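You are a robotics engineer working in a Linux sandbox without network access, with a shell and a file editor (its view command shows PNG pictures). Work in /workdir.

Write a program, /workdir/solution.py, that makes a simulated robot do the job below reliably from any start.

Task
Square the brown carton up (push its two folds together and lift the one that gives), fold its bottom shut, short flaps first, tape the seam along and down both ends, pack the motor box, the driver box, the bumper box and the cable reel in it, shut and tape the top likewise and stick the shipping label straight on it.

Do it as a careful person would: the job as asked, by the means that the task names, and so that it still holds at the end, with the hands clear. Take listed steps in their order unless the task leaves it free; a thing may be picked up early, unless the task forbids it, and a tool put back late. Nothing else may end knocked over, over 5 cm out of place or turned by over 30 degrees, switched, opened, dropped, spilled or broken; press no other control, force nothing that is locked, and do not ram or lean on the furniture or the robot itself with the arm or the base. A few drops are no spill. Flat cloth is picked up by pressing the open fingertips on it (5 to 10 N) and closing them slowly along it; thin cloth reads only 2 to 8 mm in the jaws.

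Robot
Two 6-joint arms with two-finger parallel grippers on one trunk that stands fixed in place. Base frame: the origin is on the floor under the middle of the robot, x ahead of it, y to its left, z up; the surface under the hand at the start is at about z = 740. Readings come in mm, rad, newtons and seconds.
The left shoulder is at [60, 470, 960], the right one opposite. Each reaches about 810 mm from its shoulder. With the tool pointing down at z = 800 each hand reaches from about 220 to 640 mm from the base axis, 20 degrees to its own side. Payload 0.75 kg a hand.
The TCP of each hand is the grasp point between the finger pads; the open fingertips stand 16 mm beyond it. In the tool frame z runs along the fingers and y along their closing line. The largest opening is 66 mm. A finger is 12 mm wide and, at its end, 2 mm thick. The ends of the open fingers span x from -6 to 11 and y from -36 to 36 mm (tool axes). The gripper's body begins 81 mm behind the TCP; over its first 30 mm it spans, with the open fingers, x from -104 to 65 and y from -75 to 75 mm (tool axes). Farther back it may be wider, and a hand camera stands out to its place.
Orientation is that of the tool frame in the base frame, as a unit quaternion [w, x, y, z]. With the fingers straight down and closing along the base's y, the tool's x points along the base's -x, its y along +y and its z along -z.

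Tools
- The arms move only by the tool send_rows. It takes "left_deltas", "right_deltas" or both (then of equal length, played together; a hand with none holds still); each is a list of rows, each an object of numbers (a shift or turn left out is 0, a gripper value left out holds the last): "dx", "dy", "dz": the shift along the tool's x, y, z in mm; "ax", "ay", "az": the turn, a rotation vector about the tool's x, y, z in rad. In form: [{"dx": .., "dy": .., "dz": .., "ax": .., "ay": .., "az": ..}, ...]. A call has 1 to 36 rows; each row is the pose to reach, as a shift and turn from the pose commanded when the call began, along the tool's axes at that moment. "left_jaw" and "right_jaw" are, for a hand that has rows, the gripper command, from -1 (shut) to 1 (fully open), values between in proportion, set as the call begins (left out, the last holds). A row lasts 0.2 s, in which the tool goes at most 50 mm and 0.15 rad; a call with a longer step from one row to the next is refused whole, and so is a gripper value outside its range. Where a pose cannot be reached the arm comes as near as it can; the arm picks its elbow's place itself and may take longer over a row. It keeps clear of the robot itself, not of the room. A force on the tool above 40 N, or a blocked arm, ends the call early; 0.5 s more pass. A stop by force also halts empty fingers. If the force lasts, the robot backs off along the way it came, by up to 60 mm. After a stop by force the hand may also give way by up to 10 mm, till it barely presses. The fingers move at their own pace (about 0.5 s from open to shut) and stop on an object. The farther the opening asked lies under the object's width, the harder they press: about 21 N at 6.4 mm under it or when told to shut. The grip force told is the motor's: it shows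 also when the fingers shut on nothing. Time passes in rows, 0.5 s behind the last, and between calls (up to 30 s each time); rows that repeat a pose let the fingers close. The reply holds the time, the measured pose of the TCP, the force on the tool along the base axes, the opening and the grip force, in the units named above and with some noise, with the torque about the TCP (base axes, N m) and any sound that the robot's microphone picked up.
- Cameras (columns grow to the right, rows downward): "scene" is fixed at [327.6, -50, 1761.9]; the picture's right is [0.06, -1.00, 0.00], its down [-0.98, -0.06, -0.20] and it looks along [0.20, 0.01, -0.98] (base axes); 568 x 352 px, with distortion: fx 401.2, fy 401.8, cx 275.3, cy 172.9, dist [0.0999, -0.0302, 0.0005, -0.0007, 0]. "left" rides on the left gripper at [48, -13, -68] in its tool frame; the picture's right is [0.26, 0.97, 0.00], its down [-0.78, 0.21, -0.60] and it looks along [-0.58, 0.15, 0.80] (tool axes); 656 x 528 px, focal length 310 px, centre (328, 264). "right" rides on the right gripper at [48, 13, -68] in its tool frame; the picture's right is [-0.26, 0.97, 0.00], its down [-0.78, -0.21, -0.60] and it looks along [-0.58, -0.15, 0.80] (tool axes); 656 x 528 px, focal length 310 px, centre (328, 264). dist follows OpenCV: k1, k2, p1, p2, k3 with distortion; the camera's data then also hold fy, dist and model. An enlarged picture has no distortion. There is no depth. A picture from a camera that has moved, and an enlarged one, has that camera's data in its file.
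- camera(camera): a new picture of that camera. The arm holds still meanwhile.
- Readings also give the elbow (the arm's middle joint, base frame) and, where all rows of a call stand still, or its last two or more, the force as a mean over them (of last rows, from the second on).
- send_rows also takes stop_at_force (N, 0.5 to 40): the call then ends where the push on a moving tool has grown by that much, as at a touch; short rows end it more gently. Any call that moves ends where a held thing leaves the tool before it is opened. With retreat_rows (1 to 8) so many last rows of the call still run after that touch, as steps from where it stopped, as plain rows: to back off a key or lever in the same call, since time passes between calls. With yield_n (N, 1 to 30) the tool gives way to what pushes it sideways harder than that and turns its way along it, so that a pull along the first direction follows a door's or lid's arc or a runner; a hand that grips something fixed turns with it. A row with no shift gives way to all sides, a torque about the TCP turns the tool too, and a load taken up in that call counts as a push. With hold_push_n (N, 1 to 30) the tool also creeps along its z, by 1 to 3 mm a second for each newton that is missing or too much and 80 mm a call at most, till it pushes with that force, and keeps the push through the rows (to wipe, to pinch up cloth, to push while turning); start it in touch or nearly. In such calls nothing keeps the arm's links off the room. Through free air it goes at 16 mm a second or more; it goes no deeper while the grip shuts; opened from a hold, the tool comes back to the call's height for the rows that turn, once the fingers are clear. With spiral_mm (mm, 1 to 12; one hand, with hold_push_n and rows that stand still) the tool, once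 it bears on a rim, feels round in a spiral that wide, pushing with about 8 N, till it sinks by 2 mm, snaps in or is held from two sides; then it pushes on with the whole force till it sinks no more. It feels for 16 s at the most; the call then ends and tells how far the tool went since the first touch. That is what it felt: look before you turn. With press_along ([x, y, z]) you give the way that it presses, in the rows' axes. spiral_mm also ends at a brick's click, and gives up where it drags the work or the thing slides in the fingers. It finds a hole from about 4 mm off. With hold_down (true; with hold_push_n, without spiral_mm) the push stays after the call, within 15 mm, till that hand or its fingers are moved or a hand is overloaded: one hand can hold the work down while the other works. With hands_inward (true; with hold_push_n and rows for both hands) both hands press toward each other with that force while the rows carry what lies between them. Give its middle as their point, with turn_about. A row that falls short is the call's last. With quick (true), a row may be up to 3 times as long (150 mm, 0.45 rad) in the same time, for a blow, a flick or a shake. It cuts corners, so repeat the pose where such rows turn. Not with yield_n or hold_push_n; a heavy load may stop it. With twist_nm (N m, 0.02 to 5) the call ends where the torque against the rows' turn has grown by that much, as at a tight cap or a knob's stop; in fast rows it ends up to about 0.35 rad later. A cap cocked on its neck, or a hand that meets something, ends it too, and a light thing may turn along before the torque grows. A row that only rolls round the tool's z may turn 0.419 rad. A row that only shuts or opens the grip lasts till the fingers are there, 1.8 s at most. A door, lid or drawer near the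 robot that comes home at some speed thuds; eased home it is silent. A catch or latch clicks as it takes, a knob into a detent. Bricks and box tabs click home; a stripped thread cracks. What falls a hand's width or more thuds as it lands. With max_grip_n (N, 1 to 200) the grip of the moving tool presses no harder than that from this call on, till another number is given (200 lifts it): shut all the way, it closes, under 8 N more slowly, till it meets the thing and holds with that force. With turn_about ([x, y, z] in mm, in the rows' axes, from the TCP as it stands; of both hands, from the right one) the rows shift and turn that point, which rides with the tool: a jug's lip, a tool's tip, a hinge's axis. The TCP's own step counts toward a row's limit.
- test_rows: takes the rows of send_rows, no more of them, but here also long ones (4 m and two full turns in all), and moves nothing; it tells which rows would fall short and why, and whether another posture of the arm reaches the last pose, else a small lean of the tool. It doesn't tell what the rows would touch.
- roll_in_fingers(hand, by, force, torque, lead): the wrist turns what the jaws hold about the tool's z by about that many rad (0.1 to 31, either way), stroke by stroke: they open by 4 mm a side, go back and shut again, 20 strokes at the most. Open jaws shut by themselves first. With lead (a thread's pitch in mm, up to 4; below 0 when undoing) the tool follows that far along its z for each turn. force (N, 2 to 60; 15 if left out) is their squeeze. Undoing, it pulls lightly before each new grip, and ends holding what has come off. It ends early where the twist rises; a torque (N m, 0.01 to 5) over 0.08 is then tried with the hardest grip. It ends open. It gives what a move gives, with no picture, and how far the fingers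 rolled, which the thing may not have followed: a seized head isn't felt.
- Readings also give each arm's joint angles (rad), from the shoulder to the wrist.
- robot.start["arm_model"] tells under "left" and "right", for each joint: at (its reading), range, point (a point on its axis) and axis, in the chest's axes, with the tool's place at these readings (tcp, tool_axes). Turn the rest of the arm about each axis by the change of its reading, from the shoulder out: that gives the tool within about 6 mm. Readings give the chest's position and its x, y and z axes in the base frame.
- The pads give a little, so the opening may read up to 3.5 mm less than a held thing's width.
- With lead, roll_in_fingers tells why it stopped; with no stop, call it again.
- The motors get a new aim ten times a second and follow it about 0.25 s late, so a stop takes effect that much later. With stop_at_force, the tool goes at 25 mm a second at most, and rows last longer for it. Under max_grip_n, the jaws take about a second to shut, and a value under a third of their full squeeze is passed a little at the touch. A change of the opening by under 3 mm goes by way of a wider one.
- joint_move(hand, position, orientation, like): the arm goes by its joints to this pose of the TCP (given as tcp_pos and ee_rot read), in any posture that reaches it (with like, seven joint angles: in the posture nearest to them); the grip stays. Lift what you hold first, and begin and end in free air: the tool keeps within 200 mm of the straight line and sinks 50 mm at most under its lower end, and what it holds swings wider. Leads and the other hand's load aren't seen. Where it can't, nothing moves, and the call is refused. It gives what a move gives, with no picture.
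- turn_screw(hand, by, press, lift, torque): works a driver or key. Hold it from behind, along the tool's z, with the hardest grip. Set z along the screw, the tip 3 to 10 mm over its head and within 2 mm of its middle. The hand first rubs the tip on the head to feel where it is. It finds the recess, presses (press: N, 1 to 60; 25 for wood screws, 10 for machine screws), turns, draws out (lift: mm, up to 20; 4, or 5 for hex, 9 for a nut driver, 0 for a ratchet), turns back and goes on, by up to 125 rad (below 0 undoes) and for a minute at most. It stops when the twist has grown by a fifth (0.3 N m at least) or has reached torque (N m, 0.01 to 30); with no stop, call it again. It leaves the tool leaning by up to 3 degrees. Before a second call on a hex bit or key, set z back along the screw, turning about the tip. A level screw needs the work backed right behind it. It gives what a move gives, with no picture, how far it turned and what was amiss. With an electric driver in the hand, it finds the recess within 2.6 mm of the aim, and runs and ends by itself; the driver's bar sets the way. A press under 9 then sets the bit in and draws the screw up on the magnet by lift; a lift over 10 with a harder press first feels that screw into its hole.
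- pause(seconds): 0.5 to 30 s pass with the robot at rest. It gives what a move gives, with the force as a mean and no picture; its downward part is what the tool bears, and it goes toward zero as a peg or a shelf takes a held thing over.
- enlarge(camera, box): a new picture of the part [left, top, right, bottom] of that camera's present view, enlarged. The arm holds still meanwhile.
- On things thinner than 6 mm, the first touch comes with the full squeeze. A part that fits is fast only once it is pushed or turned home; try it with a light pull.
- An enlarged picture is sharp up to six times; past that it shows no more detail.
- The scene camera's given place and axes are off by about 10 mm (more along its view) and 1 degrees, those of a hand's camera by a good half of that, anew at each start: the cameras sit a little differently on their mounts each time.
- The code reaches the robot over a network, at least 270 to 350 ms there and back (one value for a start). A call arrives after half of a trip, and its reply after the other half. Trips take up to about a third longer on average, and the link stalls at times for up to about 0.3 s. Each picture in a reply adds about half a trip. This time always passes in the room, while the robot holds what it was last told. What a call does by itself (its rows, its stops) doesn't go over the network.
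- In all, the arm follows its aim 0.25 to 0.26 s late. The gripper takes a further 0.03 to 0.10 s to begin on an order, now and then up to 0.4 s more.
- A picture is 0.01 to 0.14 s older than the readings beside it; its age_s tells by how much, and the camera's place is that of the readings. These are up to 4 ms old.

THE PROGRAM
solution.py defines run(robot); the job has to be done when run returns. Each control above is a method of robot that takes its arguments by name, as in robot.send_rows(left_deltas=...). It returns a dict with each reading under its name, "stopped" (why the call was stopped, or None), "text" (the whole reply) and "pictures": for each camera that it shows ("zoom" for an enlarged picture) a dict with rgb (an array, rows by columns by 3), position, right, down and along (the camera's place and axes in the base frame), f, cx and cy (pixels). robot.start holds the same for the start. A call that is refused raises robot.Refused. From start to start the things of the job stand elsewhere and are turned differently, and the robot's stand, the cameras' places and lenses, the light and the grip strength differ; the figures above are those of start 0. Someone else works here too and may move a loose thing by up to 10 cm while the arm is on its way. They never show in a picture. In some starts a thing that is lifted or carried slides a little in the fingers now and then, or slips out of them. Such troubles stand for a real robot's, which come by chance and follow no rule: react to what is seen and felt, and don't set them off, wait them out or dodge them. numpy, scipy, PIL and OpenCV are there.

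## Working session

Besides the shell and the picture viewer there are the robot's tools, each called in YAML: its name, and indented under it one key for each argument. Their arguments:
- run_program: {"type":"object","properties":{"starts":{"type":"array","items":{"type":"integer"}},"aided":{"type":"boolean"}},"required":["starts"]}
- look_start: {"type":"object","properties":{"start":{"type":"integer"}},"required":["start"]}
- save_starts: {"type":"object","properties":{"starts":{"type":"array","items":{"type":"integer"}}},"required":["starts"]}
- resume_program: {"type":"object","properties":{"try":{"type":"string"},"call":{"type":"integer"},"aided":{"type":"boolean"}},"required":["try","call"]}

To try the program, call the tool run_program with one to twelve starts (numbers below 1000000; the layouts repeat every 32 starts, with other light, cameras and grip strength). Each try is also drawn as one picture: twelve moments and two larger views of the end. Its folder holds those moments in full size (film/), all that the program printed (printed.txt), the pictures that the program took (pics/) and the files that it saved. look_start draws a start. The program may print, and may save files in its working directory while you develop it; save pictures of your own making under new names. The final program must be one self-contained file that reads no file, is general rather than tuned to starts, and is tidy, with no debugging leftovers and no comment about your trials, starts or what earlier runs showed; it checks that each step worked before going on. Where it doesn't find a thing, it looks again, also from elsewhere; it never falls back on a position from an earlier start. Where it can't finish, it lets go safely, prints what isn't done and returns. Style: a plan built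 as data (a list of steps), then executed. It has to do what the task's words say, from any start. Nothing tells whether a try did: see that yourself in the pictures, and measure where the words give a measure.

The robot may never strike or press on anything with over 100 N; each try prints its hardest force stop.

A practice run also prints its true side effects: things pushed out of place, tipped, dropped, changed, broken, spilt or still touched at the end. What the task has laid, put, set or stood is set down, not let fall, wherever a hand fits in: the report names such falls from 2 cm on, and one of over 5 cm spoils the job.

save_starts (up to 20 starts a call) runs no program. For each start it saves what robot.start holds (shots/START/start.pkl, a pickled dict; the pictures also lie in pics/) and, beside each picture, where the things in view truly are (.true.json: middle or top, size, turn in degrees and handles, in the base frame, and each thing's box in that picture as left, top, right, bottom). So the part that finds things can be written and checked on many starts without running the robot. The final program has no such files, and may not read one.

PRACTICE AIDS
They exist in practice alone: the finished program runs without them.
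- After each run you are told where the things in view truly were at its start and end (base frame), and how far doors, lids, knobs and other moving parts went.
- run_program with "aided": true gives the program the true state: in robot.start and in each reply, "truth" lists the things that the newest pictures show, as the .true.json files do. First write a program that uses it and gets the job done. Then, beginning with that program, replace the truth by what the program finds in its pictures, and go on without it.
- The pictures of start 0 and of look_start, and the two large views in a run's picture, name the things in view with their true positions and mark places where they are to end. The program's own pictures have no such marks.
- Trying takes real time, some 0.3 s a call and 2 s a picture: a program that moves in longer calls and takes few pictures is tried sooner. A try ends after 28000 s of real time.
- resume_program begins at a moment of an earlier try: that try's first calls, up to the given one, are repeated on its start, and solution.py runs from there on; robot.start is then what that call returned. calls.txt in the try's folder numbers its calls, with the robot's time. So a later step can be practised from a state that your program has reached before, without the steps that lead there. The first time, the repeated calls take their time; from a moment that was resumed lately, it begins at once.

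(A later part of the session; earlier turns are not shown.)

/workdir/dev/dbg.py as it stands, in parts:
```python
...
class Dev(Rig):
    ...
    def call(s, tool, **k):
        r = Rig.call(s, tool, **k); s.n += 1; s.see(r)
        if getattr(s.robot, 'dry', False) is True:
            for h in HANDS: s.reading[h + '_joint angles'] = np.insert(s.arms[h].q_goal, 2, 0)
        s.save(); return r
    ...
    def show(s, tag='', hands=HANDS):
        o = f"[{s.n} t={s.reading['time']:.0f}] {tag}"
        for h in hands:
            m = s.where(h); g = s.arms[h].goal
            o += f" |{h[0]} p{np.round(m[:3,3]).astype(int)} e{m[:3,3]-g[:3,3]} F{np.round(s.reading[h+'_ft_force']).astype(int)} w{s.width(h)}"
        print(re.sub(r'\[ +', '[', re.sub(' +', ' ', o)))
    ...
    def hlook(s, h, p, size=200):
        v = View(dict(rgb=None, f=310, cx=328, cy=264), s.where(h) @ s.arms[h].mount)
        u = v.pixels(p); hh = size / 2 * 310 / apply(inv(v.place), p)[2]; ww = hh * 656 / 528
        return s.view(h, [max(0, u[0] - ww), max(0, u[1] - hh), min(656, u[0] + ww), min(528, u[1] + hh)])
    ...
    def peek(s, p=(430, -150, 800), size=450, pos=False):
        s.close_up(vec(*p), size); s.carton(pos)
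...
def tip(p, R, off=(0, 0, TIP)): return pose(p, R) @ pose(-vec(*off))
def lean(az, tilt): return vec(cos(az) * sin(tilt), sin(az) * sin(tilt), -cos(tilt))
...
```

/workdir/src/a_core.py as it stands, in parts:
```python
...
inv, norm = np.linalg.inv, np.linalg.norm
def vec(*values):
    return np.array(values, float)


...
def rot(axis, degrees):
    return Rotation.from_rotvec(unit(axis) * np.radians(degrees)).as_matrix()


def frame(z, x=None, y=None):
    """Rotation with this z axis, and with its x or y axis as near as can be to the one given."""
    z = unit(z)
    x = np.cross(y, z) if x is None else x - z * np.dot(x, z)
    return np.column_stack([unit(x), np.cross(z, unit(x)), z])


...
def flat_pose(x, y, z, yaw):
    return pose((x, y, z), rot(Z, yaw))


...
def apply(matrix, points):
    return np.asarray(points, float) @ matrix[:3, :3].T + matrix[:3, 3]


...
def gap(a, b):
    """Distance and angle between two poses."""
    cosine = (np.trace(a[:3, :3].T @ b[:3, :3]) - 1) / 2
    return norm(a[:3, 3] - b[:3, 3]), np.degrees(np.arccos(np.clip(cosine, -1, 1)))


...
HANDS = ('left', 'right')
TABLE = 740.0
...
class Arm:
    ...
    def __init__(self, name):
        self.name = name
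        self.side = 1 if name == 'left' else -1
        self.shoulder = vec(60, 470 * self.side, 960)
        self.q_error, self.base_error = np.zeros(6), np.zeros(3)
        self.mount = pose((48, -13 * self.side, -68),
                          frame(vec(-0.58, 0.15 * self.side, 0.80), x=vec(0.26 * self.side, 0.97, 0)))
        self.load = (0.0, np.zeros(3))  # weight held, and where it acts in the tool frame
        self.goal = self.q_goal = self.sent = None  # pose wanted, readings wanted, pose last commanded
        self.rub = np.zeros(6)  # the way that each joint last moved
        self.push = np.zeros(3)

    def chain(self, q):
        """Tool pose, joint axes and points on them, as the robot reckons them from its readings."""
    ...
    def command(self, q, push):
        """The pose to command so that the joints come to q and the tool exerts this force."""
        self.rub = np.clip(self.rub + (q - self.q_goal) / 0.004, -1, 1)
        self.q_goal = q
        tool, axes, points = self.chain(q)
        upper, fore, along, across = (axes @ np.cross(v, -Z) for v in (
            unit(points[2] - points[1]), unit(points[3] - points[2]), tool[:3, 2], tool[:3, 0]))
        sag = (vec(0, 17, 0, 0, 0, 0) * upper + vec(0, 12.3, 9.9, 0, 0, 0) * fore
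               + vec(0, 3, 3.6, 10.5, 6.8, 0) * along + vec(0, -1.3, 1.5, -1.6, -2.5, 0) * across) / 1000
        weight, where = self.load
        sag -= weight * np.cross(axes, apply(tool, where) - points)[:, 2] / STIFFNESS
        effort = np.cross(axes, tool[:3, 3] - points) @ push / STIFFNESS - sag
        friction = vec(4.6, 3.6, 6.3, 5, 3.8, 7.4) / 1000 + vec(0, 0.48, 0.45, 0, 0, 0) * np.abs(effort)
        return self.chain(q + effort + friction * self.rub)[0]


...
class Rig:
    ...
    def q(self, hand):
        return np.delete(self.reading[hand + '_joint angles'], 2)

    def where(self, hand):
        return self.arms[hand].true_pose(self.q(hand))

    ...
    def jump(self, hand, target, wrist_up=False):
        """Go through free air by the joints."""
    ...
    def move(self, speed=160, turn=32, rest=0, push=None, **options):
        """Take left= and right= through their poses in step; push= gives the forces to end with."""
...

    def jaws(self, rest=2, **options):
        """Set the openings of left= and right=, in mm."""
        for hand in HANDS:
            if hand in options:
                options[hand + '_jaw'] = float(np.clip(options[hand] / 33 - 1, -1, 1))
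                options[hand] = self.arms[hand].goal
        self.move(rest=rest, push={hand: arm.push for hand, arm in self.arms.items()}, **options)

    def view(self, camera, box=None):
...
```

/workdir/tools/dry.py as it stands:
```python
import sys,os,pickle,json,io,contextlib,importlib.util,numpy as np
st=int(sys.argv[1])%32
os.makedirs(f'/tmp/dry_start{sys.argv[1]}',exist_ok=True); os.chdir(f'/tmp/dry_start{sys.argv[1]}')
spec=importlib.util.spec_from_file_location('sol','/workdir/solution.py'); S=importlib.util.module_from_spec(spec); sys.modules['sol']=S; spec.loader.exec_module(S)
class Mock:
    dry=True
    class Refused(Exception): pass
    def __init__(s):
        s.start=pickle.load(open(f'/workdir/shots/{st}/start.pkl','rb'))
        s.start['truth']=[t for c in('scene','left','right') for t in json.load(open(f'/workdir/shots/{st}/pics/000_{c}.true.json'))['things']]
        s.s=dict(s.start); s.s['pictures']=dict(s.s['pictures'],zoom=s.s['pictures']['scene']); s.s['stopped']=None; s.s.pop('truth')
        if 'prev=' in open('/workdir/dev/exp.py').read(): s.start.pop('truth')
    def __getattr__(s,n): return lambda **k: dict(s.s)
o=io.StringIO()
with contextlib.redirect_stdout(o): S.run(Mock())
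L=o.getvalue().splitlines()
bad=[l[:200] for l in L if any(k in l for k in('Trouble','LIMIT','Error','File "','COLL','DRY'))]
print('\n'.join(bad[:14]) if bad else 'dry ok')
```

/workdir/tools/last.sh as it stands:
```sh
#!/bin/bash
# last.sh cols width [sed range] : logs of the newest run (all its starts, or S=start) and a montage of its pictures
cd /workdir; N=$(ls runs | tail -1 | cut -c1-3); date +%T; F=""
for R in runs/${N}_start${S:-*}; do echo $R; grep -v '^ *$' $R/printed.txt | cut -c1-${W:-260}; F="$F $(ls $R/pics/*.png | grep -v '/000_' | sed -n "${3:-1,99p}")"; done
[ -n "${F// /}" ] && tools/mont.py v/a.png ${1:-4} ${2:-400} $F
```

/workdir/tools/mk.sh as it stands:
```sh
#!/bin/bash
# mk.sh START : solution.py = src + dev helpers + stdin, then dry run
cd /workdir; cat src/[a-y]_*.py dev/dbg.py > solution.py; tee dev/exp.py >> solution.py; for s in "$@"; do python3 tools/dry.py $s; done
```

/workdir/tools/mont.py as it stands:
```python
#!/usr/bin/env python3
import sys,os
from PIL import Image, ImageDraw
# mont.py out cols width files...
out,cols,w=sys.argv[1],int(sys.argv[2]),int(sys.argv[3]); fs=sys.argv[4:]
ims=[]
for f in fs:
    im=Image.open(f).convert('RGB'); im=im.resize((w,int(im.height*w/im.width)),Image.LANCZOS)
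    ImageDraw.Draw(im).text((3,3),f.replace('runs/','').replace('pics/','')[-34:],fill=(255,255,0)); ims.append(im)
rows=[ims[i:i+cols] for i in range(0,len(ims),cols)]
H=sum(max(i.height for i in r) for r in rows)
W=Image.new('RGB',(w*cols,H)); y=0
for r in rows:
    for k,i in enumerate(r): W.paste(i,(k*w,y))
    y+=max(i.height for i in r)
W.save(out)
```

run_program:
  starts: [10,42]
  aided: true

```text
start 10: the program ran to its end; ended at 60 s after 29 calls; force stops 0; side effects: none; picture: runs/015_start10/film.png
truly, at the start (base frame, mm): brown carton middle [470.0, -125.0, 742.0], turned -90.0 degrees; motor box middle [311.0, 81.0, 759.0], turned -171.0 degrees; brown carton inside top [428.0, -125.0, 818.0], turned -90.0 degrees; driver box middle [320.0, 238.0, 751.0], turned 98.0 degrees; bumper box middle [414.0, 36.0, 756.0], turned -30.0 degrees; cable reel middle [467.0, 207.0, 757.0], turned -19.0 degrees; shipping label middle [600.0, 100.0, 815.0], turned -90.0 degrees; brown carton left bottom flap middle [388.0, -90.0, 748.0], turned to 0.0 degrees (shut 90.0, open 0.0); brown carton front bottom flap middle [384.0, -125.0, 742.0], turned to 0.0 degrees (shut 90.0, open 0.0); brown carton back bottom flap middle [384.0, -275.0, 751.0], turned to 0.0 degrees (shut 90.0, open 0.0); brown carton left wall middle [470.0, -90.0, 748.0], turned to 2.0 degrees (shut 90.0, open 0.0); brown carton back wall middle [470.0, -275.0, 751.0], turned to 178.0 degrees (shut 90.0, open 0.0); label feeder middle [626.0, 100.0, 777.0], turned -90.0 degrees; brown carton left top flap middle [552.0, -90.0, 748.0], turned to 0.0 degrees (shut 90.0, open 0.0); brown carton front top flap middle [556.0, -125.0, 742.0], turned to 0.0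 degrees (shut 90.0, open 0.0); brown carton back top flap middle [556.0, -275.0, 751.0], turned to 0.0 degrees (shut 90.0, open 0.0)
truly, at the end (base frame, mm): brown carton middle [474.0, -30.0, 742.0], turned -97.0 degrees; motor box middle [311.0, 81.0, 759.0], turned -171.0 degrees; brown carton inside top [432.0, -25.0, 818.0], turned -97.0 degrees; driver box middle [320.0, 238.0, 751.0], turned 98.0 degrees; bumper box middle [415.0, 110.0, 756.0], turned -5.0 degrees; cable reel middle [467.0, 207.0, 757.0], turned -19.0 degrees; shipping label middle [608.0, 121.0, 815.0], turned -97.0 degrees; brown carton left wall middle [478.0, 5.0, 748.0], turned to 2.0 degrees (shut 90.0, open 0.0); brown carton left bottom flap middle [397.0, 16.0, 748.0], turned to 0.0 degrees (shut 90.0, open 0.0); brown carton left top flap middle [560.0, -6.0, 748.0], turned to 0.2 degrees (shut 90.0, open 0.0); brown carton front bottom flap middle [388.0, -19.0, 742.0], turned to 0.1 degrees (shut 90.0, open 0.0); brown carton right wall middle [450.0, -214.0, 744.0], turned to 2.0 degrees (shut 90.0, open 0.0); brown carton front top flap middle [559.0, -41.0, 742.0], turned to 0.1 degrees (shut 90.0, open 0.0); brown carton right top flap middle [532.0, -224.0, 744.0], turned to -0.0 degrees (shut 90.0, open 0.0); label feeder middle [634.0, 118.0, 777.0], turned -97.0 degrees; brown carton back wall middle [454.0, -179.0, 751.0], turned to 178.0 degrees (shut 90.0, open 0.0)
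truly, parts that move: brown carton left bottom flap turns from 90 (shut) to 0 (open) degrees: 0 at the start, 0 to 0 on the way, 0 at the end; brown carton front bottom flap turns from 90 (shut) to 0 (open) degrees: 0 at the start, 0 to 0.1 on the way, 0.1 at the end; brown carton back bottom flap turns from 90 (shut) to 0 (open) degrees: 0 at the start, 0 to 0 on the way, 0 at the end; brown carton left wall turns from 90 (shut) to 0 (open) degrees: 2 at the start, 2 to 2 on the way, 2 at the end; brown carton back wall turns from 90 (shut) to 0 (open) degrees: 178 at the start, 178 to 178 on the way, 178 at the end; brown carton left top flap turns from 90 (shut) to 0 (open) degrees: 0 at the start, -0.1 to 0.3 on the way, 0.2 at the end; brown carton front top flap turns from 90 (shut) to 0 (open) degrees: 0 at the start, 0 to 0.1 on the way, 0.1 at the end; brown carton back top flap turns from 90 (shut) to 0 (open) degrees: 0 at the start, 0 to 0 on the way, 0 at the end

start 42: the program ran to its end; ended at 61 s after 29 calls; force stops 0; side effects: none; picture: runs/015_start42/film.png
truly, at the start (base frame, mm): motor box middle [311.0, 81.0, 759.0], turned -171.0 degrees; brown carton inside top [428.0, -125.0, 818.0], turned -90.0 degrees; driver box middle [320.0, 238.0, 751.0], turned 98.0 degrees; bumper box middle [414.0, 36.0, 756.0], turned -30.0 degrees; cable reel middle [467.0, 207.0, 757.0], turned -19.0 degrees; shipping label middle [600.0, 100.0, 815.0], turned -90.0 degrees; brown carton left bottom flap middle [388.0, -90.0, 748.0], turned to 0.0 degrees (shut 90.0, open 0.0); brown carton front bottom flap middle [384.0, -125.0, 742.0], turned to 0.0 degrees (shut 90.0, open 0.0); brown carton back bottom flap middle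 [384.0, -275.0, 751.0], turned to 0.0 degrees (shut 90.0, open 0.0); brown carton left wall middle [470.0, -90.0, 748.0], turned to 2.0 degrees (shut 90.0, open 0.0); brown carton back wall middle [470.0, -275.0, 751.0], turned to 178.0 degrees (shut 90.0, open 0.0); brown carton left top flap middle [552.0, -90.0, 748.0], turned to 0.0 degrees (shut 90.0, open 0.0); brown carton front top flap middle [556.0, -125.0, 742.0], turned to 0.0 degrees (shut 90.0, open 0.0); brown carton back top flap middle [556.0, -275.0, 751.0], turned to 0.0 degrees (shut 90.0, open 0.0); label feeder middle [626.0, 100.0, 777.0], turned -90.0 degrees
truly, at the end (base frame, mm): motor box middle [311.0, 81.0, 759.0], turned -171.0 degrees; brown carton inside top [410.0, -9.0, 818.0], turned -112.0 degrees; driver box middle [320.0, 238.0, 751.0], turned 98.0 degrees; bumper box middle [427.0, 131.0, 756.0], turned -23.0 degrees; cable reel middle [467.0, 207.0, 757.0], turned -19.0 degrees; shipping label middle [600.0, 100.0, 815.0], turned -90.0 degrees; brown carton left wall middle [463.0, 8.0, 748.0], turned to 2.0 degrees (shut 90.0, open 0.0); brown carton left top flap middle [539.0, -23.0, 748.0], turned to -0.3 degrees (shut 90.0, open 0.0); brown carton left bottom flap middle [386.0, 39.0, 748.0], turned to 0.0 degrees (shut 90.0, open 0.0); brown carton front top flap middle [529.0, -57.0, 742.0], turned to 0.0 degrees (shut 90.0, open 0.0); brown carton front bottom flap middle [369.0, 8.0, 742.0], turned to 0.1 degrees (shut 90.0, open 0.0); brown carton right top flap middle [456.0, -227.0, 744.0], turned to -0.0 degrees (shut 90.0, open 0.0); label feeder middle [626.0, 100.0, 777.0], turned -90.0 degrees; red tape gun middle [504.0, -513.0, 769.0], turned 5.0 degrees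; brown carton back top flap middle [473.0, -196.0, 751.0], turned to 0.0 degrees (shut 90.0, open 0.0); brown carton right wall middle [379.0, -196.0, 744.0], turned to 2.0 degrees (shut 90.0, open 0.0)
truly, parts that move: brown carton left bottom flap turns from 90 (shut) to 0 (open) degrees: 0 at the start, 0 to 0 on the way, 0 at the end; brown carton front bottom flap turns from 90 (shut) to 0 (open) degrees: 0 at the start, 0 to 0.1 on the way, 0.1 at the end; brown carton back bottom flap turns from 90 (shut) to 0 (open) degrees: 0 at the start, 0 to 0 on the way, 0 at the end; brown carton left wall turns from 90 (shut) to 0 (open) degrees: 2 at the start, 2 to 2 on the way, 2 at the end; brown carton back wall turns from 90 (shut) to 0 (open) degrees: 178 at the start, 178 to 178 on the way, 178 at the end; brown carton left top flap turns from 90 (shut) to 0 (open) degrees: 0 at the start, -0.3 to 0 on the way, -0.3 at the end; brown carton front top flap turns from 90 (shut) to 0 (open) degrees: 0 at the start, 0 to 0 on the way, 0 at the end; brown carton back top flap turns from 90 (shut) to 0 (open) degrees: 0 at the start, 0 to 0 on the way, 0 at the end
```

```bash
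cd /workdir; tools/last.sh 4 400 3,6p | grep -v ' :y'
```

```text
14:07:59
runs/015_start10
[5 t=8] down |l p[470 0 758] e[0.2 -2. 1.4] F[-6 6 3] w0.0 |r p[469 -403 760] e[-0.6 -1.2 2.7] F[-6 -3 11] w0.0
[6 t=12] push8 |l p[454 -27 764] e[-15.6 -25.2 6.6] F[-7 8 2] w0.0 |r p[468 -386 759] e[-2.4 11.9 2.5] F[-2 -4 7] w0.0
    8 lw 2.0 [468.0, -118.0, 742.0] -89.0 0
[7 t=16] push16 |l p[437 -51 771] e[-33.4 -49.4 14.2] F[0 1 1] w0.0 |r p[458 -359 765] e[-12.4 39.1 4.2] F[4 -1 -4] w0.0
    16 lw 2.0 [470.0, -90.0, 742.0] -91.0 0
[8 t=20] push24 |l p[418 -72 776] e[-52.3 -70. 19.2] F[-2 3 1] w0.0 |r p[452 -342 767] e[-18.1 56.2 5.5] F[5 0 -3] w0.0
    24 lw 2.0 [472.0, -73.0, 742.0] -92.0 0
    pic lw 2.0 [472.0, -73.0, 742.0] -92.0 0
[10 t=28] lift |l p[419 -72 777] e[-50.8 -69.8 19.7] F[-1 2 1] w0.0 |r p[450 -342 776] e[-19.8 56.3 3.6] F[4 0 -3] w0.0
    lift lw 2.0 [472.0, -73.0, 742.0] -92.0 0
[18 t=35] down |l p[484 67 757] e[3. 2. -0.3] F[-7 6 2] w0.0 |r p[457 -340 760] e[-2.1 -1.1 -0.1] F[-4 -1 4] w0.0
[19 t=39] push8 |l p[478 51 762] e[-2.9 -10.1 4.8] F[-4 9 4] w0.0 |r p[457 -329 760] e[-2.7 5.3 0.1] F[-6 -8 3] w0.0
    8 lw 2.0 [474.0, -62.0, 742.0] -93.0 0
[20 t=43] push16 |l p[451 11 769] e[-29.2 -49.7 11.9] F[-7 5 2] w0.0 |r p[452 -327 762] e[-7.8 7.7 -1.5] F[-3 -14 -4] w0.0
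    16 lw 2.0 [473.0, -60.0, 743.0] -94.0 1
[21 t=47] push24 |l p[437 -7 772] e[-43.1 -68.3 14.7] F[-2 2 0] w0.0 |r p[440 -299 764] e[-19.4 35.5 0.3] F[-4 -11 -4] w0.0
    24 lw 2.0 [471.0, -32.0, 744.0] -96.0 1
    pic lw 2.0 [471.0, -32.0, 744.0] -96.0 1
[23 t=55] lift |l p[438 -8 772] e[-42.3 -68.9 15.4] F[-1 2 0] w0.0 |r p[442 -299 777] e[-17.9 36.1 1.9] F[0 -8 -3] w0.0
    lift lw 2.0 [474.0, -32.0, 748.0] -96.0 3
runs/015_start42
[5 t=9] down |l p[471 4 757] e[0.9 -0.9 0.7] F[-7 7 3] w0.0 |r p[469 -405 760] e[-1.3 -0.1 0.9] F[-8 -1 8] w0.0
[6 t=13] push8 |l p[469 -7 761] e[-1.4 -8.3 4. ] F[-8 14 4] w0.0 |r p[470 -394 761] e[-0.4 7.2 2.2] F[1 -6 1] w0.0
    8 lw 2.0 [471.0, -123.0, 742.0] -90.0 0
[7 t=17] push16 |l p[438 -41 768] e[-32.2 -41.9 11.5] F[-4 4 2] w0.0 |r p[456 -360 769] e[-13.5 41.1 6. ] F[5 -1 -4] w0.0
    16 lw 2.0 [474.0, -93.0, 742.0] -92.0 0
[8 t=21] push24 |l p[420 -62 775] e[-49.6 -63. 18.1] F[-5 5 1] w0.0 |r p[450 -343 771] e[-19.6 58.4 8.4] F[3 0 -4] w0.0
    24 lw 2.0 [477.0, -79.0, 742.0] -95.0 0
    bB:0 bT:0 bw:178 fB:0 fT:0 i:y-95.0tNone[435,-76,818] lB:0 lT:0 lw:2
    pic lw 2.0 [477.0, -79.0, 742.0] -95.0 0
[10 t=29] lift |l p[421 -62 775] e[-48.9 -63.4 18.1] F[-2 3 2] w0.0 |r p[447 -342 779] e[-23.2 59. 5.2] F[3 0 -5] w0.0
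    bB:0 bT:0 bw:178 fB:0 fT:0 i:y-95.0tNone[435,-76,818] lB:0 lT:0 lw:2
    lift lw 2.0 [477.0, -79.0, 742.0] -95.0 0
    bB:0 bT:0 bw:178 fB:0 fT:0 i:y-95.0tNone[437,-65,818] lB:0 lT:0 lw:2
[18 t=36] down |l p[495 52 762] e[6.4 1.5 5.3] F[-7 6 6] w0.0 |r p[452 -359 761] e[-1. -0.6 -1.1] F[-4 0 3] w0.0
[19 t=41] push8 |l p[488 40 762] e[0.1 -7. 5. ] F[-8 13 4] w0.0 |r p[450 -346 761] e[-3.3 8.5 -0.2] F[-3 -5 4] w0.0
    8 lw 2.0 [477.0, -79.0, 742.0] -95.0 0
[20 t=45] push16 |l p[490 39 761] e[1.8 -7.3 4.4] F[-1 15 3] w0.0 |r p[447 -344 767] e[-5.8 9.6 1. ] F[3 -14 -5] w0.0
    16 lw 2.0 [477.0, -79.0, 742.0] -95.0 0
[21 t=49] push24 |l p[439 -16 769] e[-49.2 -62.9 11.9] F[-4 2 0] w0.0 |r p[428 -300 772] e[-24.5 54.4 6.1] F[2 0 -4] w0.0
    24 lw 2.0 [477.0, -79.0, 742.0] -95.0 0
    bB:0 bT:0 bw:178 fB:0 fT:0 i:y-108.0tNone[414,-19,819] lB:0 lT:-0 lw:2
    pic lw 2.0 [477.0, -79.0, 742.0] -95.0 0
[23 t=56] lift |l p[439 -17 770] e[-48.5 -63.6 13. ] F[-2 2 2] w0.0 |r p[428 -300 784] e[-24.5 54.2 6.9] F[4 -1 -5] w0.0
    lift lw 2.0 [454.0, -32.0, 742.0] -108.0 0
    bB:0 bT:0 bw:178 fB:0 fT:0 i:y-112.0tNone[410,-9,818] lB:0 lT:-0 lw:2
```

View /workdir/v/a.png

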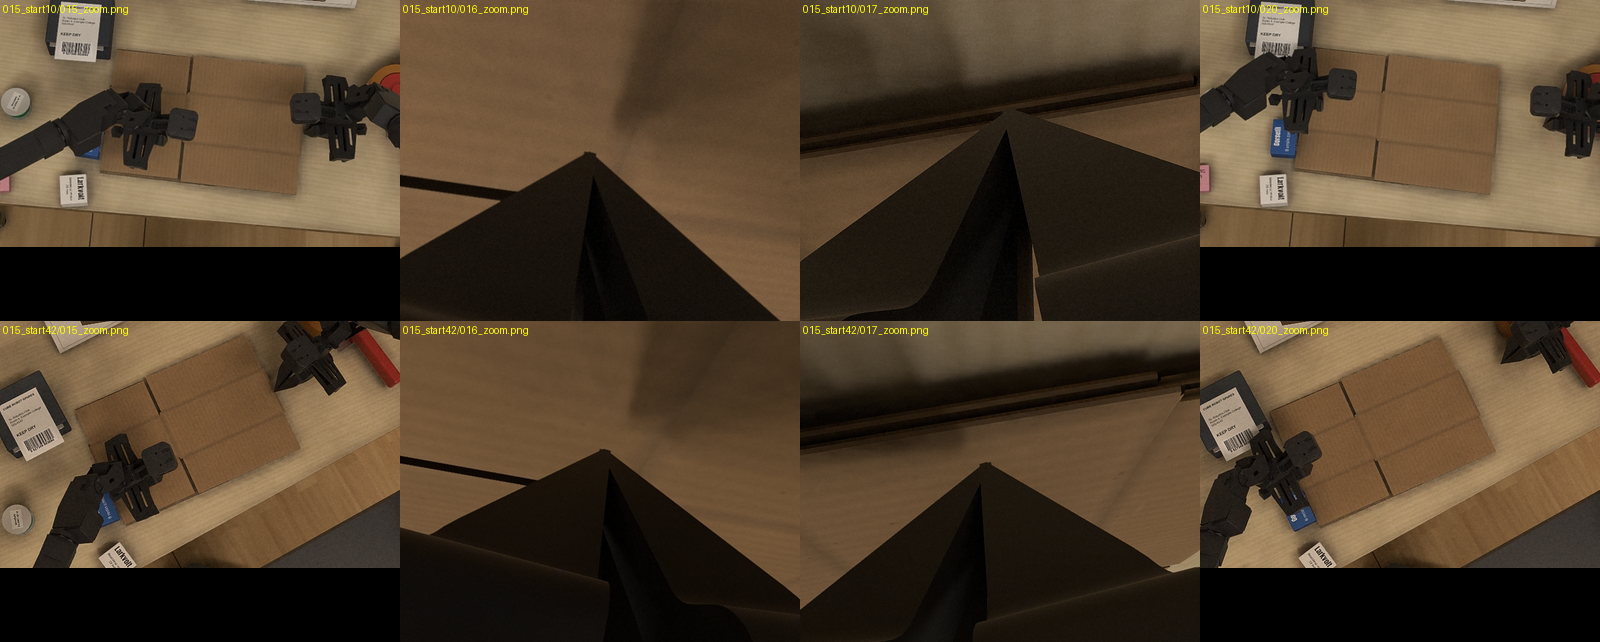

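```bash
cd /workdir; python3 - <<'E'
s=open('src/a_core.py').read()
s=s.replace("""        self.push = np.zeros(3)

    def chain""","""        self.trim = np.zeros(6)  # what the joints have been seen to lack
        self.push = np.zeros(3)

    def chain""")
s=s.replace("""        self.q_goal = q
        tool,""","""        self.trim *= np.exp(-np.abs(q - self.q_goal).max() / 0.3)
        self.q_goal = q
        tool,""")
s=s.replace("q + effort + friction * self.rub)","q + effort + friction * self.rub + self.trim)")
s=s.replace("""    def jaws(self""","""    def settle(self, *hands, within=0.8):
        \"\"\"In free air, work off what is left between the goal and the readings.\"\"\"
        for _ in range(4):
            off = [hand for hand in hands if gap(self.where(hand), self.arms[hand].goal)[0] > within]
            if not off:
                break
            for hand in off:
                arm = self.arms[hand]
                lack = np.clip(arm.q_goal - self.q(hand), -0.015, 0.015)
                clear = np.abs(lack) > 0.0007
                arm.trim += lack * clear * np.where(lack * arm.rub > 0, np.abs(arm.rub) > 0.9, 0.5)
                arm.rub = np.where(clear, np.sign(lack), arm.rub)
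            self.move(**{hand: self.arms[hand].goal for hand in off})

    def jaws(self""")
open('src/a_core.py','w').write(s)
E
tools/mk.sh 10 <<'E'
def main(robot):
    b=Dev(robot)
    RL=frame(lean(0,45),x=Y); RR=frame(lean(70,42),x=-Z)
    C=flat_pose(470,-125,TABLE,0)
    off=vec(1,-34*np.sign(RL[2,1]),16); offR=vec(-6,0,16)
    L=lambda x,z: C@tip((x,-10,z),RL,off); R=lambda y,z: C@tip((-75,y,z),RR,offR)
    tl=lambda: apply(inv(C)@b.where('left'),off); tr=lambda: apply(inv(C)@b.where('right'),offR)
    b.jump('left',L(-140,120)); b.jump('right',R(-280,120))
    b.move(left=L(-135,20),right=R(-275,25),left_jaw=1,right_jaw=-1,tag='near'); b.settle('left','right'); b.show('settled')
    b.move(left=L(-135,0),right=R(-275,8),speed=25,push=dict(left=-4*Z,right=-4*Z),tag='table'); z0=tl()[2]; zr=tr()[2]; print(tl(),tr())
    b.hlook('left',apply(b.where('left'),off),70)
    b.move(left=L(-135,z0+7),right=R(-275,zr+2),speed=25); b.settle('left'); print(tl(),tr())
    b.move(left=L(-114,z0+7),speed=20); print(tl()); b.hlook('left',apply(b.where('left'),off),70)
    b.move(left=L(-114,z0+4),speed=4,push=dict(left=-7*Z),tag='pin'); print(tl()); b.hlook('left',apply(b.where('left'),off),70)
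    b.move(right=R(-257,zr),speed=20,push=dict(right=3*Y),tag='touch')
    b.move(right=R(-254,zr+25),speed=20,push=dict(right=3*Y),tag='lift'); b.peek(); b.view('left')
    b.move(right=R(-275,zr+20),speed=20,tag='rel'); b.peek()
E
```

```text
  File "/workdir/solution.py", line 408, in run
  File "/workdir/solution.py", line 421, in main
  File "/workdir/solution.py", line 254, in jump
IndexError: list index out of range
```

run_program:
  starts: [10]
  aided: true

```text
start 10: the program ran to its end; ended at 0 s after 0 calls; force stops 0; side effects: none; picture: runs/016_start10/film.png
truly, at the start (base frame, mm): brown carton middle [470.0, -125.0, 742.0], turned -90.0 degrees; motor box middle [311.0, 81.0, 759.0], turned -171.0 degrees; brown carton inside top [428.0, -125.0, 818.0], turned -90.0 degrees; driver box middle [320.0, 238.0, 751.0], turned 98.0 degrees; bumper box middle [414.0, 36.0, 756.0], turned -30.0 degrees; cable reel middle [467.0, 207.0, 757.0], turned -19.0 degrees; shipping label middle [600.0, 100.0, 815.0], turned -90.0 degrees; brown carton left bottom flap middle [388.0, -90.0, 748.0], turned to 0.0 degrees (shut 90.0, open 0.0); brown carton front bottom flap middle [384.0, -125.0, 742.0], turned to 0.0 degrees (shut 90.0, open 0.0); brown carton back bottom flap middle [384.0, -275.0, 751.0], turned to 0.0 degrees (shut 90.0, open 0.0); brown carton left wall middle [470.0, -90.0, 748.0], turned to 2.0 degrees (shut 90.0, open 0.0); brown carton back wall middle [470.0, -275.0, 751.0], turned to 178.0 degrees (shut 90.0, open 0.0); label feeder middle [626.0, 100.0, 777.0], turned -90.0 degrees; brown carton left top flap middle [552.0, -90.0, 748.0], turned to 0.0 degrees (shut 90.0, open 0.0); brown carton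 front top flap middle [556.0, -125.0, 742.0], turned to 0.0 degrees (shut 90.0, open 0.0); brown carton back top flap middle [556.0, -275.0, 751.0], turned to 0.0 degrees (shut 90.0, open 0.0)
truly, at the end (base frame, mm): brown carton middle [470.0, -125.0, 742.0], turned -90.0 degrees; motor box middle [311.0, 81.0, 759.0], turned -171.0 degrees; brown carton inside top [428.0, -125.0, 818.0], turned -90.0 degrees; driver box middle [320.0, 238.0, 751.0], turned 98.0 degrees; bumper box middle [414.0, 36.0, 756.0], turned -30.0 degrees; cable reel middle [467.0, 207.0, 757.0], turned -19.0 degrees; shipping label middle [600.0, 100.0, 815.0], turned -90.0 degrees; brown carton left bottom flap middle [388.0, -90.0, 748.0], turned to 0.0 degrees (shut 90.0, open 0.0); brown carton front bottom flap middle [384.0, -125.0, 742.0], turned to 0.0 degrees (shut 90.0, open 0.0); brown carton back bottom flap middle [384.0, -275.0, 751.0], turned to 0.0 degrees (shut 90.0, open 0.0); brown carton left wall middle [470.0, -90.0, 748.0], turned to 2.0 degrees (shut 90.0, open 0.0); brown carton back wall middle [470.0, -275.0, 751.0], turned to 178.0 degrees (shut 90.0, open 0.0); label feeder middle [626.0, 100.0, 777.0], turned -90.0 degrees; brown carton left top flap middle [552.0, -90.0, 748.0], turned to 0.0 degrees (shut 90.0, open 0.0); brown carton front top flap middle [556.0, -125.0, 742.0], turned to 0.0 degrees (shut 90.0, open 0.0); brown carton back top flap middle [556.0, -275.0, 751.0], turned to 0.0 degrees (shut 90.0, open 0.0)
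truly, parts that move: brown carton left bottom flap turns from 90 (shut) to 0 (open) degrees: 0 at the start, 0 to 0 on the way, 0 at the end; brown carton front bottom flap turns from 90 (shut) to 0 (open) degrees: 0 at the start, 0 to 0 on the way, 0 at the end; brown carton back bottom flap turns from 90 (shut) to 0 (open) degrees: 0 at the start, 0 to 0 on the way, 0 at the end; brown carton left wall turns from 90 (shut) to 0 (open) degrees: 2 at the start, 2 to 2 on the way, 2 at the end; brown carton back wall turns from 90 (shut) to 0 (open) degrees: 178 at the start, 178 to 178 on the way, 178 at the end; brown carton left top flap turns from 90 (shut) to 0 (open) degrees: 0 at the start, 0 to 0 on the way, 0 at the end; brown carton front top flap turns from 90 (shut) to 0 (open) degrees: 0 at the start, 0 to 0 on the way, 0 at the end; brown carton back top flap turns from 90 (shut) to 0 (open) degrees: 0 at the start, 0 to 0 on the way, 0 at the end
```

```bash
cd /workdir; tools/last.sh 3 450
```

```text
14:09:35
runs/016_start10
Traceback (most recent call last):
  File "solution.py", line 408, in run
    try: main(robot)
         ~~~~^^^^^^^
  File "solution.py", line 421, in main
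    b.jump('left',L(-140,120)); b.jump('right',R(-280,120))
    ~~~~~~^^^^^^^^^^^^^^^^^^^^
  File "solution.py", line 254, in jump
    q = arm.postures(target)[wrist_up]
        ~~~~~~~~~~~~~~~~~~~~^^^^^^^^^^
IndexError: list index out of range
name 'LAST' is not defined
```

View /workdir/v/a.png

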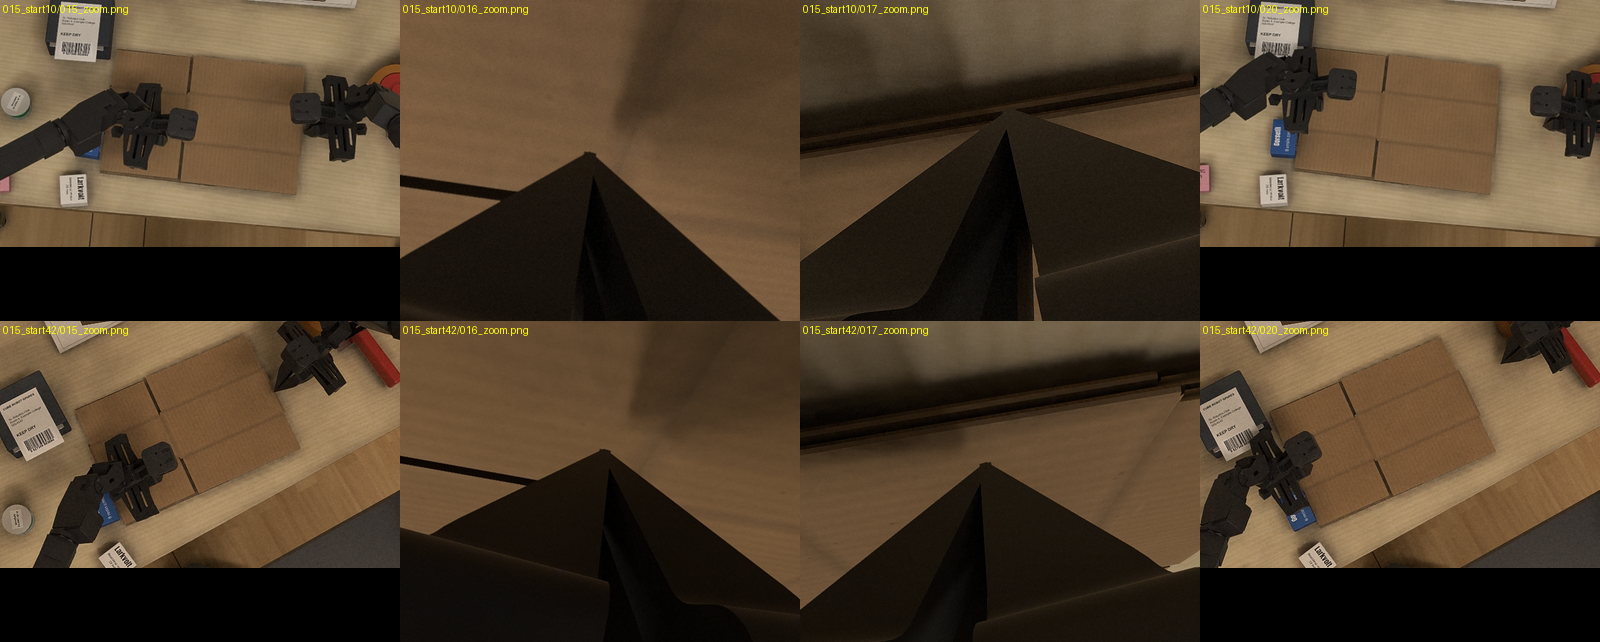

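```bash
cd /workdir; sed -i 's/date +%T; F=""/date +%T; F=""; rm -f v\/a.png/' tools/last.sh; sed -e 's/RL=frame(lean(0,45),x=Y)/RL=frame(lean(-25,45),x=rot(Z,-25)@Y)/' -e 's/off=vec(1,/off=vec(5,/' -e 's/(x,-10,z)/(x,0,z)/' dev/exp.py > /tmp/e.py; tools/mk.sh 10 < /tmp/e.py
```

```text
dry ok
```

run_program:
  starts: [10]
  aided: true

```text
start 10: the program ran to its end; ended at 31 s after 24 calls; force stops 0; side effects: spares carton front bottom is still touched; picture: runs/017_start10/film.png
truly, at the start (base frame, mm): brown carton middle [470.0, -125.0, 742.0], turned -90.0 degrees; motor box middle [311.0, 81.0, 759.0], turned -171.0 degrees; brown carton inside top [428.0, -125.0, 818.0], turned -90.0 degrees; driver box middle [320.0, 238.0, 751.0], turned 98.0 degrees; bumper box middle [414.0, 36.0, 756.0], turned -30.0 degrees; cable reel middle [467.0, 207.0, 757.0], turned -19.0 degrees; shipping label middle [600.0, 100.0, 815.0], turned -90.0 degrees; brown carton left bottom flap middle [388.0, -90.0, 748.0], turned to 0.0 degrees (shut 90.0, open 0.0); brown carton front bottom flap middle [384.0, -125.0, 742.0], turned to 0.0 degrees (shut 90.0, open 0.0); brown carton back bottom flap middle [384.0, -275.0, 751.0], turned to 0.0 degrees (shut 90.0, open 0.0); brown carton left wall middle [470.0, -90.0, 748.0], turned to 2.0 degrees (shut 90.0, open 0.0); brown carton back wall middle [470.0, -275.0, 751.0], turned to 178.0 degrees (shut 90.0, open 0.0); label feeder middle [626.0, 100.0, 777.0], turned -90.0 degrees; brown carton left top flap middle [552.0, -90.0, 748.0], turned to 0.0 degrees (shut 90.0, open 0.0); brown carton front top flap middle [556.0, -125.0, 742.0], turned to 0.0 degrees (shut 90.0, open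 0.0); brown carton back top flap middle [556.0, -275.0, 751.0], turned to 0.0 degrees (shut 90.0, open 0.0)
truly, at the end (base frame, mm): brown carton middle [475.0, -127.0, 742.0], turned -91.0 degrees; motor box middle [311.0, 81.0, 759.0], turned -171.0 degrees; brown carton inside top [433.0, -127.0, 818.0], turned -91.0 degrees; driver box middle [320.0, 238.0, 751.0], turned 98.0 degrees; bumper box middle [414.0, 36.0, 756.0], turned -30.0 degrees; cable reel middle [467.0, 207.0, 757.0], turned -19.0 degrees; shipping label middle [600.0, 100.0, 815.0], turned -90.0 degrees; brown carton front bottom flap middle [389.0, -126.0, 742.0], turned to -0.0 degrees (shut 90.0, open 0.0); brown carton left bottom flap middle [393.0, -91.0, 748.0], turned to -0.1 degrees (shut 90.0, open 0.0); brown carton right bottom flap middle [391.0, -311.0, 744.0], turned to -0.0 degrees (shut 90.0, open 0.0); brown carton left wall middle [475.0, -92.0, 748.0], turned to 2.0 degrees (shut 90.0, open 0.0); brown carton right wall middle [473.0, -312.0, 744.0], turned to 2.0 degrees (shut 90.0, open 0.0); brown carton back bottom flap middle [387.0, -276.0, 751.0], turned to 0.0 degrees (shut 90.0, open 0.0); red tape gun middle [504.0, -513.0, 769.0], turned 5.0 degrees; brown carton back wall middle [474.0, -277.0, 751.0], turned to 178.0 degrees (shut 90.0, open 0.0); brown carton right top flap middle [556.0, -313.0, 744.0], turned to -0.0 degrees (shut 90.0, open 0.0)
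truly, parts that move: brown carton left bottom flap turns from 90 (shut) to 0 (open) degrees: 0 at the start, -0.1 to 0 on the way, -0.1 at the end; brown carton front bottom flap turns from 90 (shut) to 0 (open) degrees: 0 at the start, 0 to 0 on the way, -0 at the end; brown carton back bottom flap turns from 90 (shut) to 0 (open) degrees: 0 at the start, 0 to 0 on the way, 0 at the end; brown carton left wall turns from 90 (shut) to 0 (open) degrees: 2 at the start, 2 to 2 on the way, 2 at the end; brown carton back wall turns from 90 (shut) to 0 (open) degrees: 178 at the start, 178 to 178 on the way, 178 at the end; brown carton left top flap turns from 90 (shut) to 0 (open) degrees: 0 at the start, 0 to 0 on the way, 0 at the end; brown carton front top flap turns from 90 (shut) to 0 (open) degrees: 0 at the start, 0 to 0 on the way, -0 at the end; brown carton back top flap turns from 90 (shut) to 0 (open) degrees: 0 at the start, 0 to 0 on the way, 0 at the end
```

```bash
cd /workdir; tools/last.sh 3 450
```

```text
14:13:47
runs/017_start10
[3 t=7] near |l p[345 -135 797] e[0.6 -0.2 1.9] F[-2 8 2] w66.1 |r p[391 -415 772] e[1.2 -0.4 -0.7] F[-4 0 3] w0.0
[7 t=11] settled |l p[342 -137 794] e[-2.3 -2.1 -1. ] F[-3 10 1] w66.1 |r p[389 -416 771] e[-0.6 -1.4 -1.5] F[-3 0 3] w0.0
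[8 t=13] table |l p[342 -136 773] e[-2.7 -1.1 -2.2] F[-2 8 5] w65.8 |r p[389 -416 760] e[-0.7 -1.8 4.3] F[-12 -5 26] w0.0
[-137.9   -1.1   -2.1] [ -75.7 -276.7   12.4]
[-135.3   -1.6    5.9] [ -74.6 -276.    15. ]
[-114.9   -1.6    1.7]
[17 t=23] pin |l p[365 -138 777] e[-0.5 -2.7 -0.5] F[-2 2 7] w65.5
[-114.5   -2.9    1.3]
[19 t=25] touch |r p[389 -393 764] e[-0.3 3.4 3.3] F[0 -2 1] w0.0
[20 t=27] lift |r p[388 -389 787] e[-1.7 4.4 1.4] F[3 0 -5] w0.0
    :y-91.0t0[475,-127,742] bB:0 bT:0 bw:178 fB:-0 fT:0 i:y-91.0tNone[433,-127,818] lB:-0 lT:0 lw:2
[23 t=30] rel |r p[389 -414 780] e[-0.7 -0.1 -0.6] F[-4 2 3] w0.0
    :y-91.0t0[475,-127,742] bB:0 bT:0 bw:178 fB:-0 fT:-0 i:y-91.0tNone[433,-127,818] lB:-0 lT:0 lw:2
```

View /workdir/v/a.png

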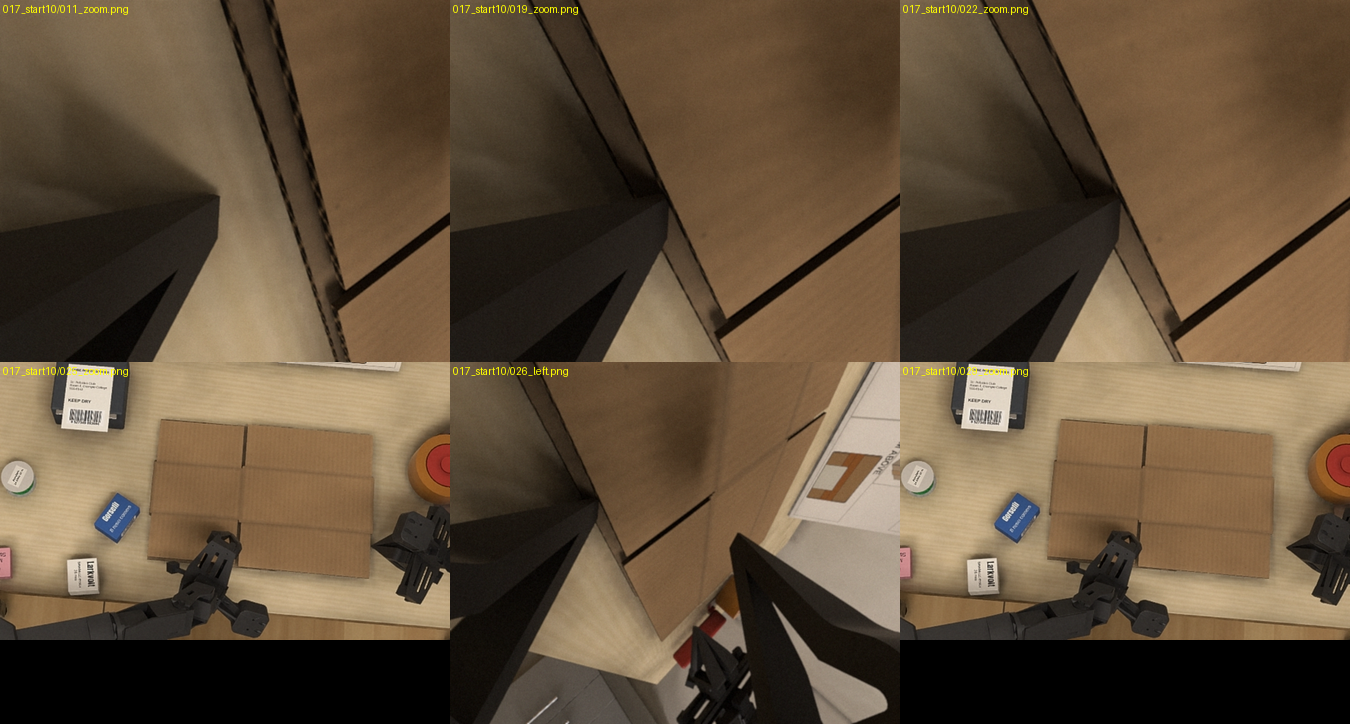

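```bash
cd /workdir; tools/mk.sh 10 <<'E'
def main(robot):
    b=Dev(robot)
    RL=frame(lean(-25,45),x=rot(Z,-25)@Y); RR=frame(lean(70,40),x=rot(Z,70)@-Y)
    C=flat_pose(470,-125,TABLE,0)
    off=vec(4,-34*np.sign(RL[2,1]),16); offR=vec(0,-34*np.sign(RR[2,1]),16)
    L=lambda x,z: C@tip((x,0,z),RL,off); R=lambda y,z: C@tip((-75,y,z),RR,offR)
    tl=lambda: apply(inv(C)@b.where('left'),off); tr=lambda: apply(inv(C)@b.where('right'),offR)
    b.jump('left',L(-140,120)); b.jump('right',R(-280,120))
    b.move(left=L(-135,20),right=R(-275,25),left_jaw=1,right_jaw=1,tag='near')
    def qe(): print('  ',*[f"{(b.q(h)-b.arms[h].q_goal)*1000} rub{np.round(b.arms[h].rub).astype(int)}" for h in HANDS])
    qe()
    for i in range(2): b.move(left=L(-135,20),right=R(-275,25),rest=5*i); qe()
    for i in range(2): b.call('pause',seconds=5); qe()
    b.move(left=L(-135,0),right=R(-275,0),speed=25,push=dict(left=-4*Z,right=-4*Z),tag='table'); z0=tl()[2]; zr=tr()[2]; print(tl(),tr())
    b.move(left=L(-135,z0+8),right=R(-275,zr+1),speed=25); print(tl(),tr())
    b.move(left=L(-114,z0+8),speed=20); print(tl())
    b.move(left=L(-114,z0+4),speed=4,push=dict(left=-7*Z),tag='pin'); print(tl())
    b.move(right=R(-253,zr),speed=20,push=dict(right=3*Y-Z),tag='touch'); print(tr()); b.hlook('right',apply(b.where('right'),offR),70)
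    b.move(right=R(-250,zr+25),speed=20,push=dict(right=3*Y),tag='lift'); b.peek(); b.view('left')
    b.move(right=R(-243,zr+50),speed=20,push=dict(right=3*Y),tag='lift'); b.peek(); b.view('left')
    b.move(right=R(-275,zr+40),speed=20,tag='rel'); b.peek()
E
```

```text
dry ok
```

run_program:
  starts: [10]
  aided: true

```text
start 10: the program ran to its end; ended at 0 s after 1 calls; force stops 0; side effects: none; picture: runs/018_start10/film.png
truly, at the start (base frame, mm): brown carton middle [470.0, -125.0, 742.0], turned -90.0 degrees; motor box middle [311.0, 81.0, 759.0], turned -171.0 degrees; brown carton inside top [428.0, -125.0, 818.0], turned -90.0 degrees; driver box middle [320.0, 238.0, 751.0], turned 98.0 degrees; bumper box middle [414.0, 36.0, 756.0], turned -30.0 degrees; cable reel middle [467.0, 207.0, 757.0], turned -19.0 degrees; shipping label middle [600.0, 100.0, 815.0], turned -90.0 degrees; brown carton left bottom flap middle [388.0, -90.0, 748.0], turned to 0.0 degrees (shut 90.0, open 0.0); brown carton front bottom flap middle [384.0, -125.0, 742.0], turned to 0.0 degrees (shut 90.0, open 0.0); brown carton back bottom flap middle [384.0, -275.0, 751.0], turned to 0.0 degrees (shut 90.0, open 0.0); brown carton left wall middle [470.0, -90.0, 748.0], turned to 2.0 degrees (shut 90.0, open 0.0); brown carton back wall middle [470.0, -275.0, 751.0], turned to 178.0 degrees (shut 90.0, open 0.0); label feeder middle [626.0, 100.0, 777.0], turned -90.0 degrees; brown carton left top flap middle [552.0, -90.0, 748.0], turned to 0.0 degrees (shut 90.0, open 0.0); brown carton front top flap middle [556.0, -125.0, 742.0], turned to 0.0 degrees (shut 90.0, open 0.0); brown carton back top flap middle [556.0, -275.0,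 751.0], turned to 0.0 degrees (shut 90.0, open 0.0)
truly, at the end (base frame, mm): brown carton middle [470.0, -125.0, 742.0], turned -90.0 degrees; motor box middle [311.0, 81.0, 759.0], turned -171.0 degrees; brown carton inside top [428.0, -125.0, 818.0], turned -90.0 degrees; driver box middle [320.0, 238.0, 751.0], turned 98.0 degrees; bumper box middle [414.0, 36.0, 756.0], turned -30.0 degrees; cable reel middle [467.0, 207.0, 757.0], turned -19.0 degrees; shipping label middle [600.0, 100.0, 815.0], turned -90.0 degrees; brown carton left bottom flap middle [388.0, -90.0, 748.0], turned to 0.0 degrees (shut 90.0, open 0.0); brown carton front bottom flap middle [384.0, -125.0, 742.0], turned to 0.0 degrees (shut 90.0, open 0.0); brown carton back bottom flap middle [384.0, -275.0, 751.0], turned to 0.0 degrees (shut 90.0, open 0.0); brown carton left wall middle [470.0, -90.0, 748.0], turned to 2.0 degrees (shut 90.0, open 0.0); brown carton back wall middle [470.0, -275.0, 751.0], turned to 178.0 degrees (shut 90.0, open 0.0); label feeder middle [626.0, 100.0, 777.0], turned -90.0 degrees; brown carton left top flap middle [552.0, -90.0, 748.0], turned to 0.0 degrees (shut 90.0, open 0.0); brown carton front top flap middle [556.0, -125.0, 742.0], turned to 0.0 degrees (shut 90.0, open 0.0); brown carton back top flap middle [556.0, -275.0, 751.0], turned to 0.0 degrees (shut 90.0, open 0.0)
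truly, parts that move: brown carton left bottom flap turns from 90 (shut) to 0 (open) degrees: 0 at the start, 0 to 0 on the way, 0 at the end; brown carton front bottom flap turns from 90 (shut) to 0 (open) degrees: 0 at the start, 0 to 0 on the way, 0 at the end; brown carton back bottom flap turns from 90 (shut) to 0 (open) degrees: 0 at the start, 0 to 0 on the way, 0 at the end; brown carton left wall turns from 90 (shut) to 0 (open) degrees: 2 at the start, 2 to 2 on the way, 2 at the end; brown carton back wall turns from 90 (shut) to 0 (open) degrees: 178 at the start, 178 to 178 on the way, 178 at the end; brown carton left top flap turns from 90 (shut) to 0 (open) degrees: 0 at the start, 0 to 0 on the way, 0 at the end; brown carton front top flap turns from 90 (shut) to 0 (open) degrees: 0 at the start, 0 to 0 on the way, 0 at the end; brown carton back top flap turns from 90 (shut) to 0 (open) degrees: 0 at the start, 0 to 0 on the way, 0 at the end
```

```bash
cd /workdir; tools/last.sh 3 450
```

```text
14:16:10
runs/018_start10
^^^^^^^^^^^^^^^^^^^^^^^^^^^^^^^^^^^^^^^^^^^^^^^^^^^^^^^^^^^^^^^^^^^^
                     like=np.insert(q, 2, 0).tolist())
                     ^^^^^^^^^^^^^^^^^^^^^^^^^^^^^^^^^
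  File "solution.py", line 365, in call
    r = Rig.call(s, tool, **k); s.n += 1; s.see(r)
  File "solution.py", line 231, in call
    reply = getattr(self.robot, tool)(**arguments)
           ~~~~~~~~~~~~^^
Refused: it found no way there; nothing moved
name 'LAST' is not defined
```

View /workdir/v/a.png

```text
The path /workdir/v/a.png does not exist. Please provide a valid path.
```

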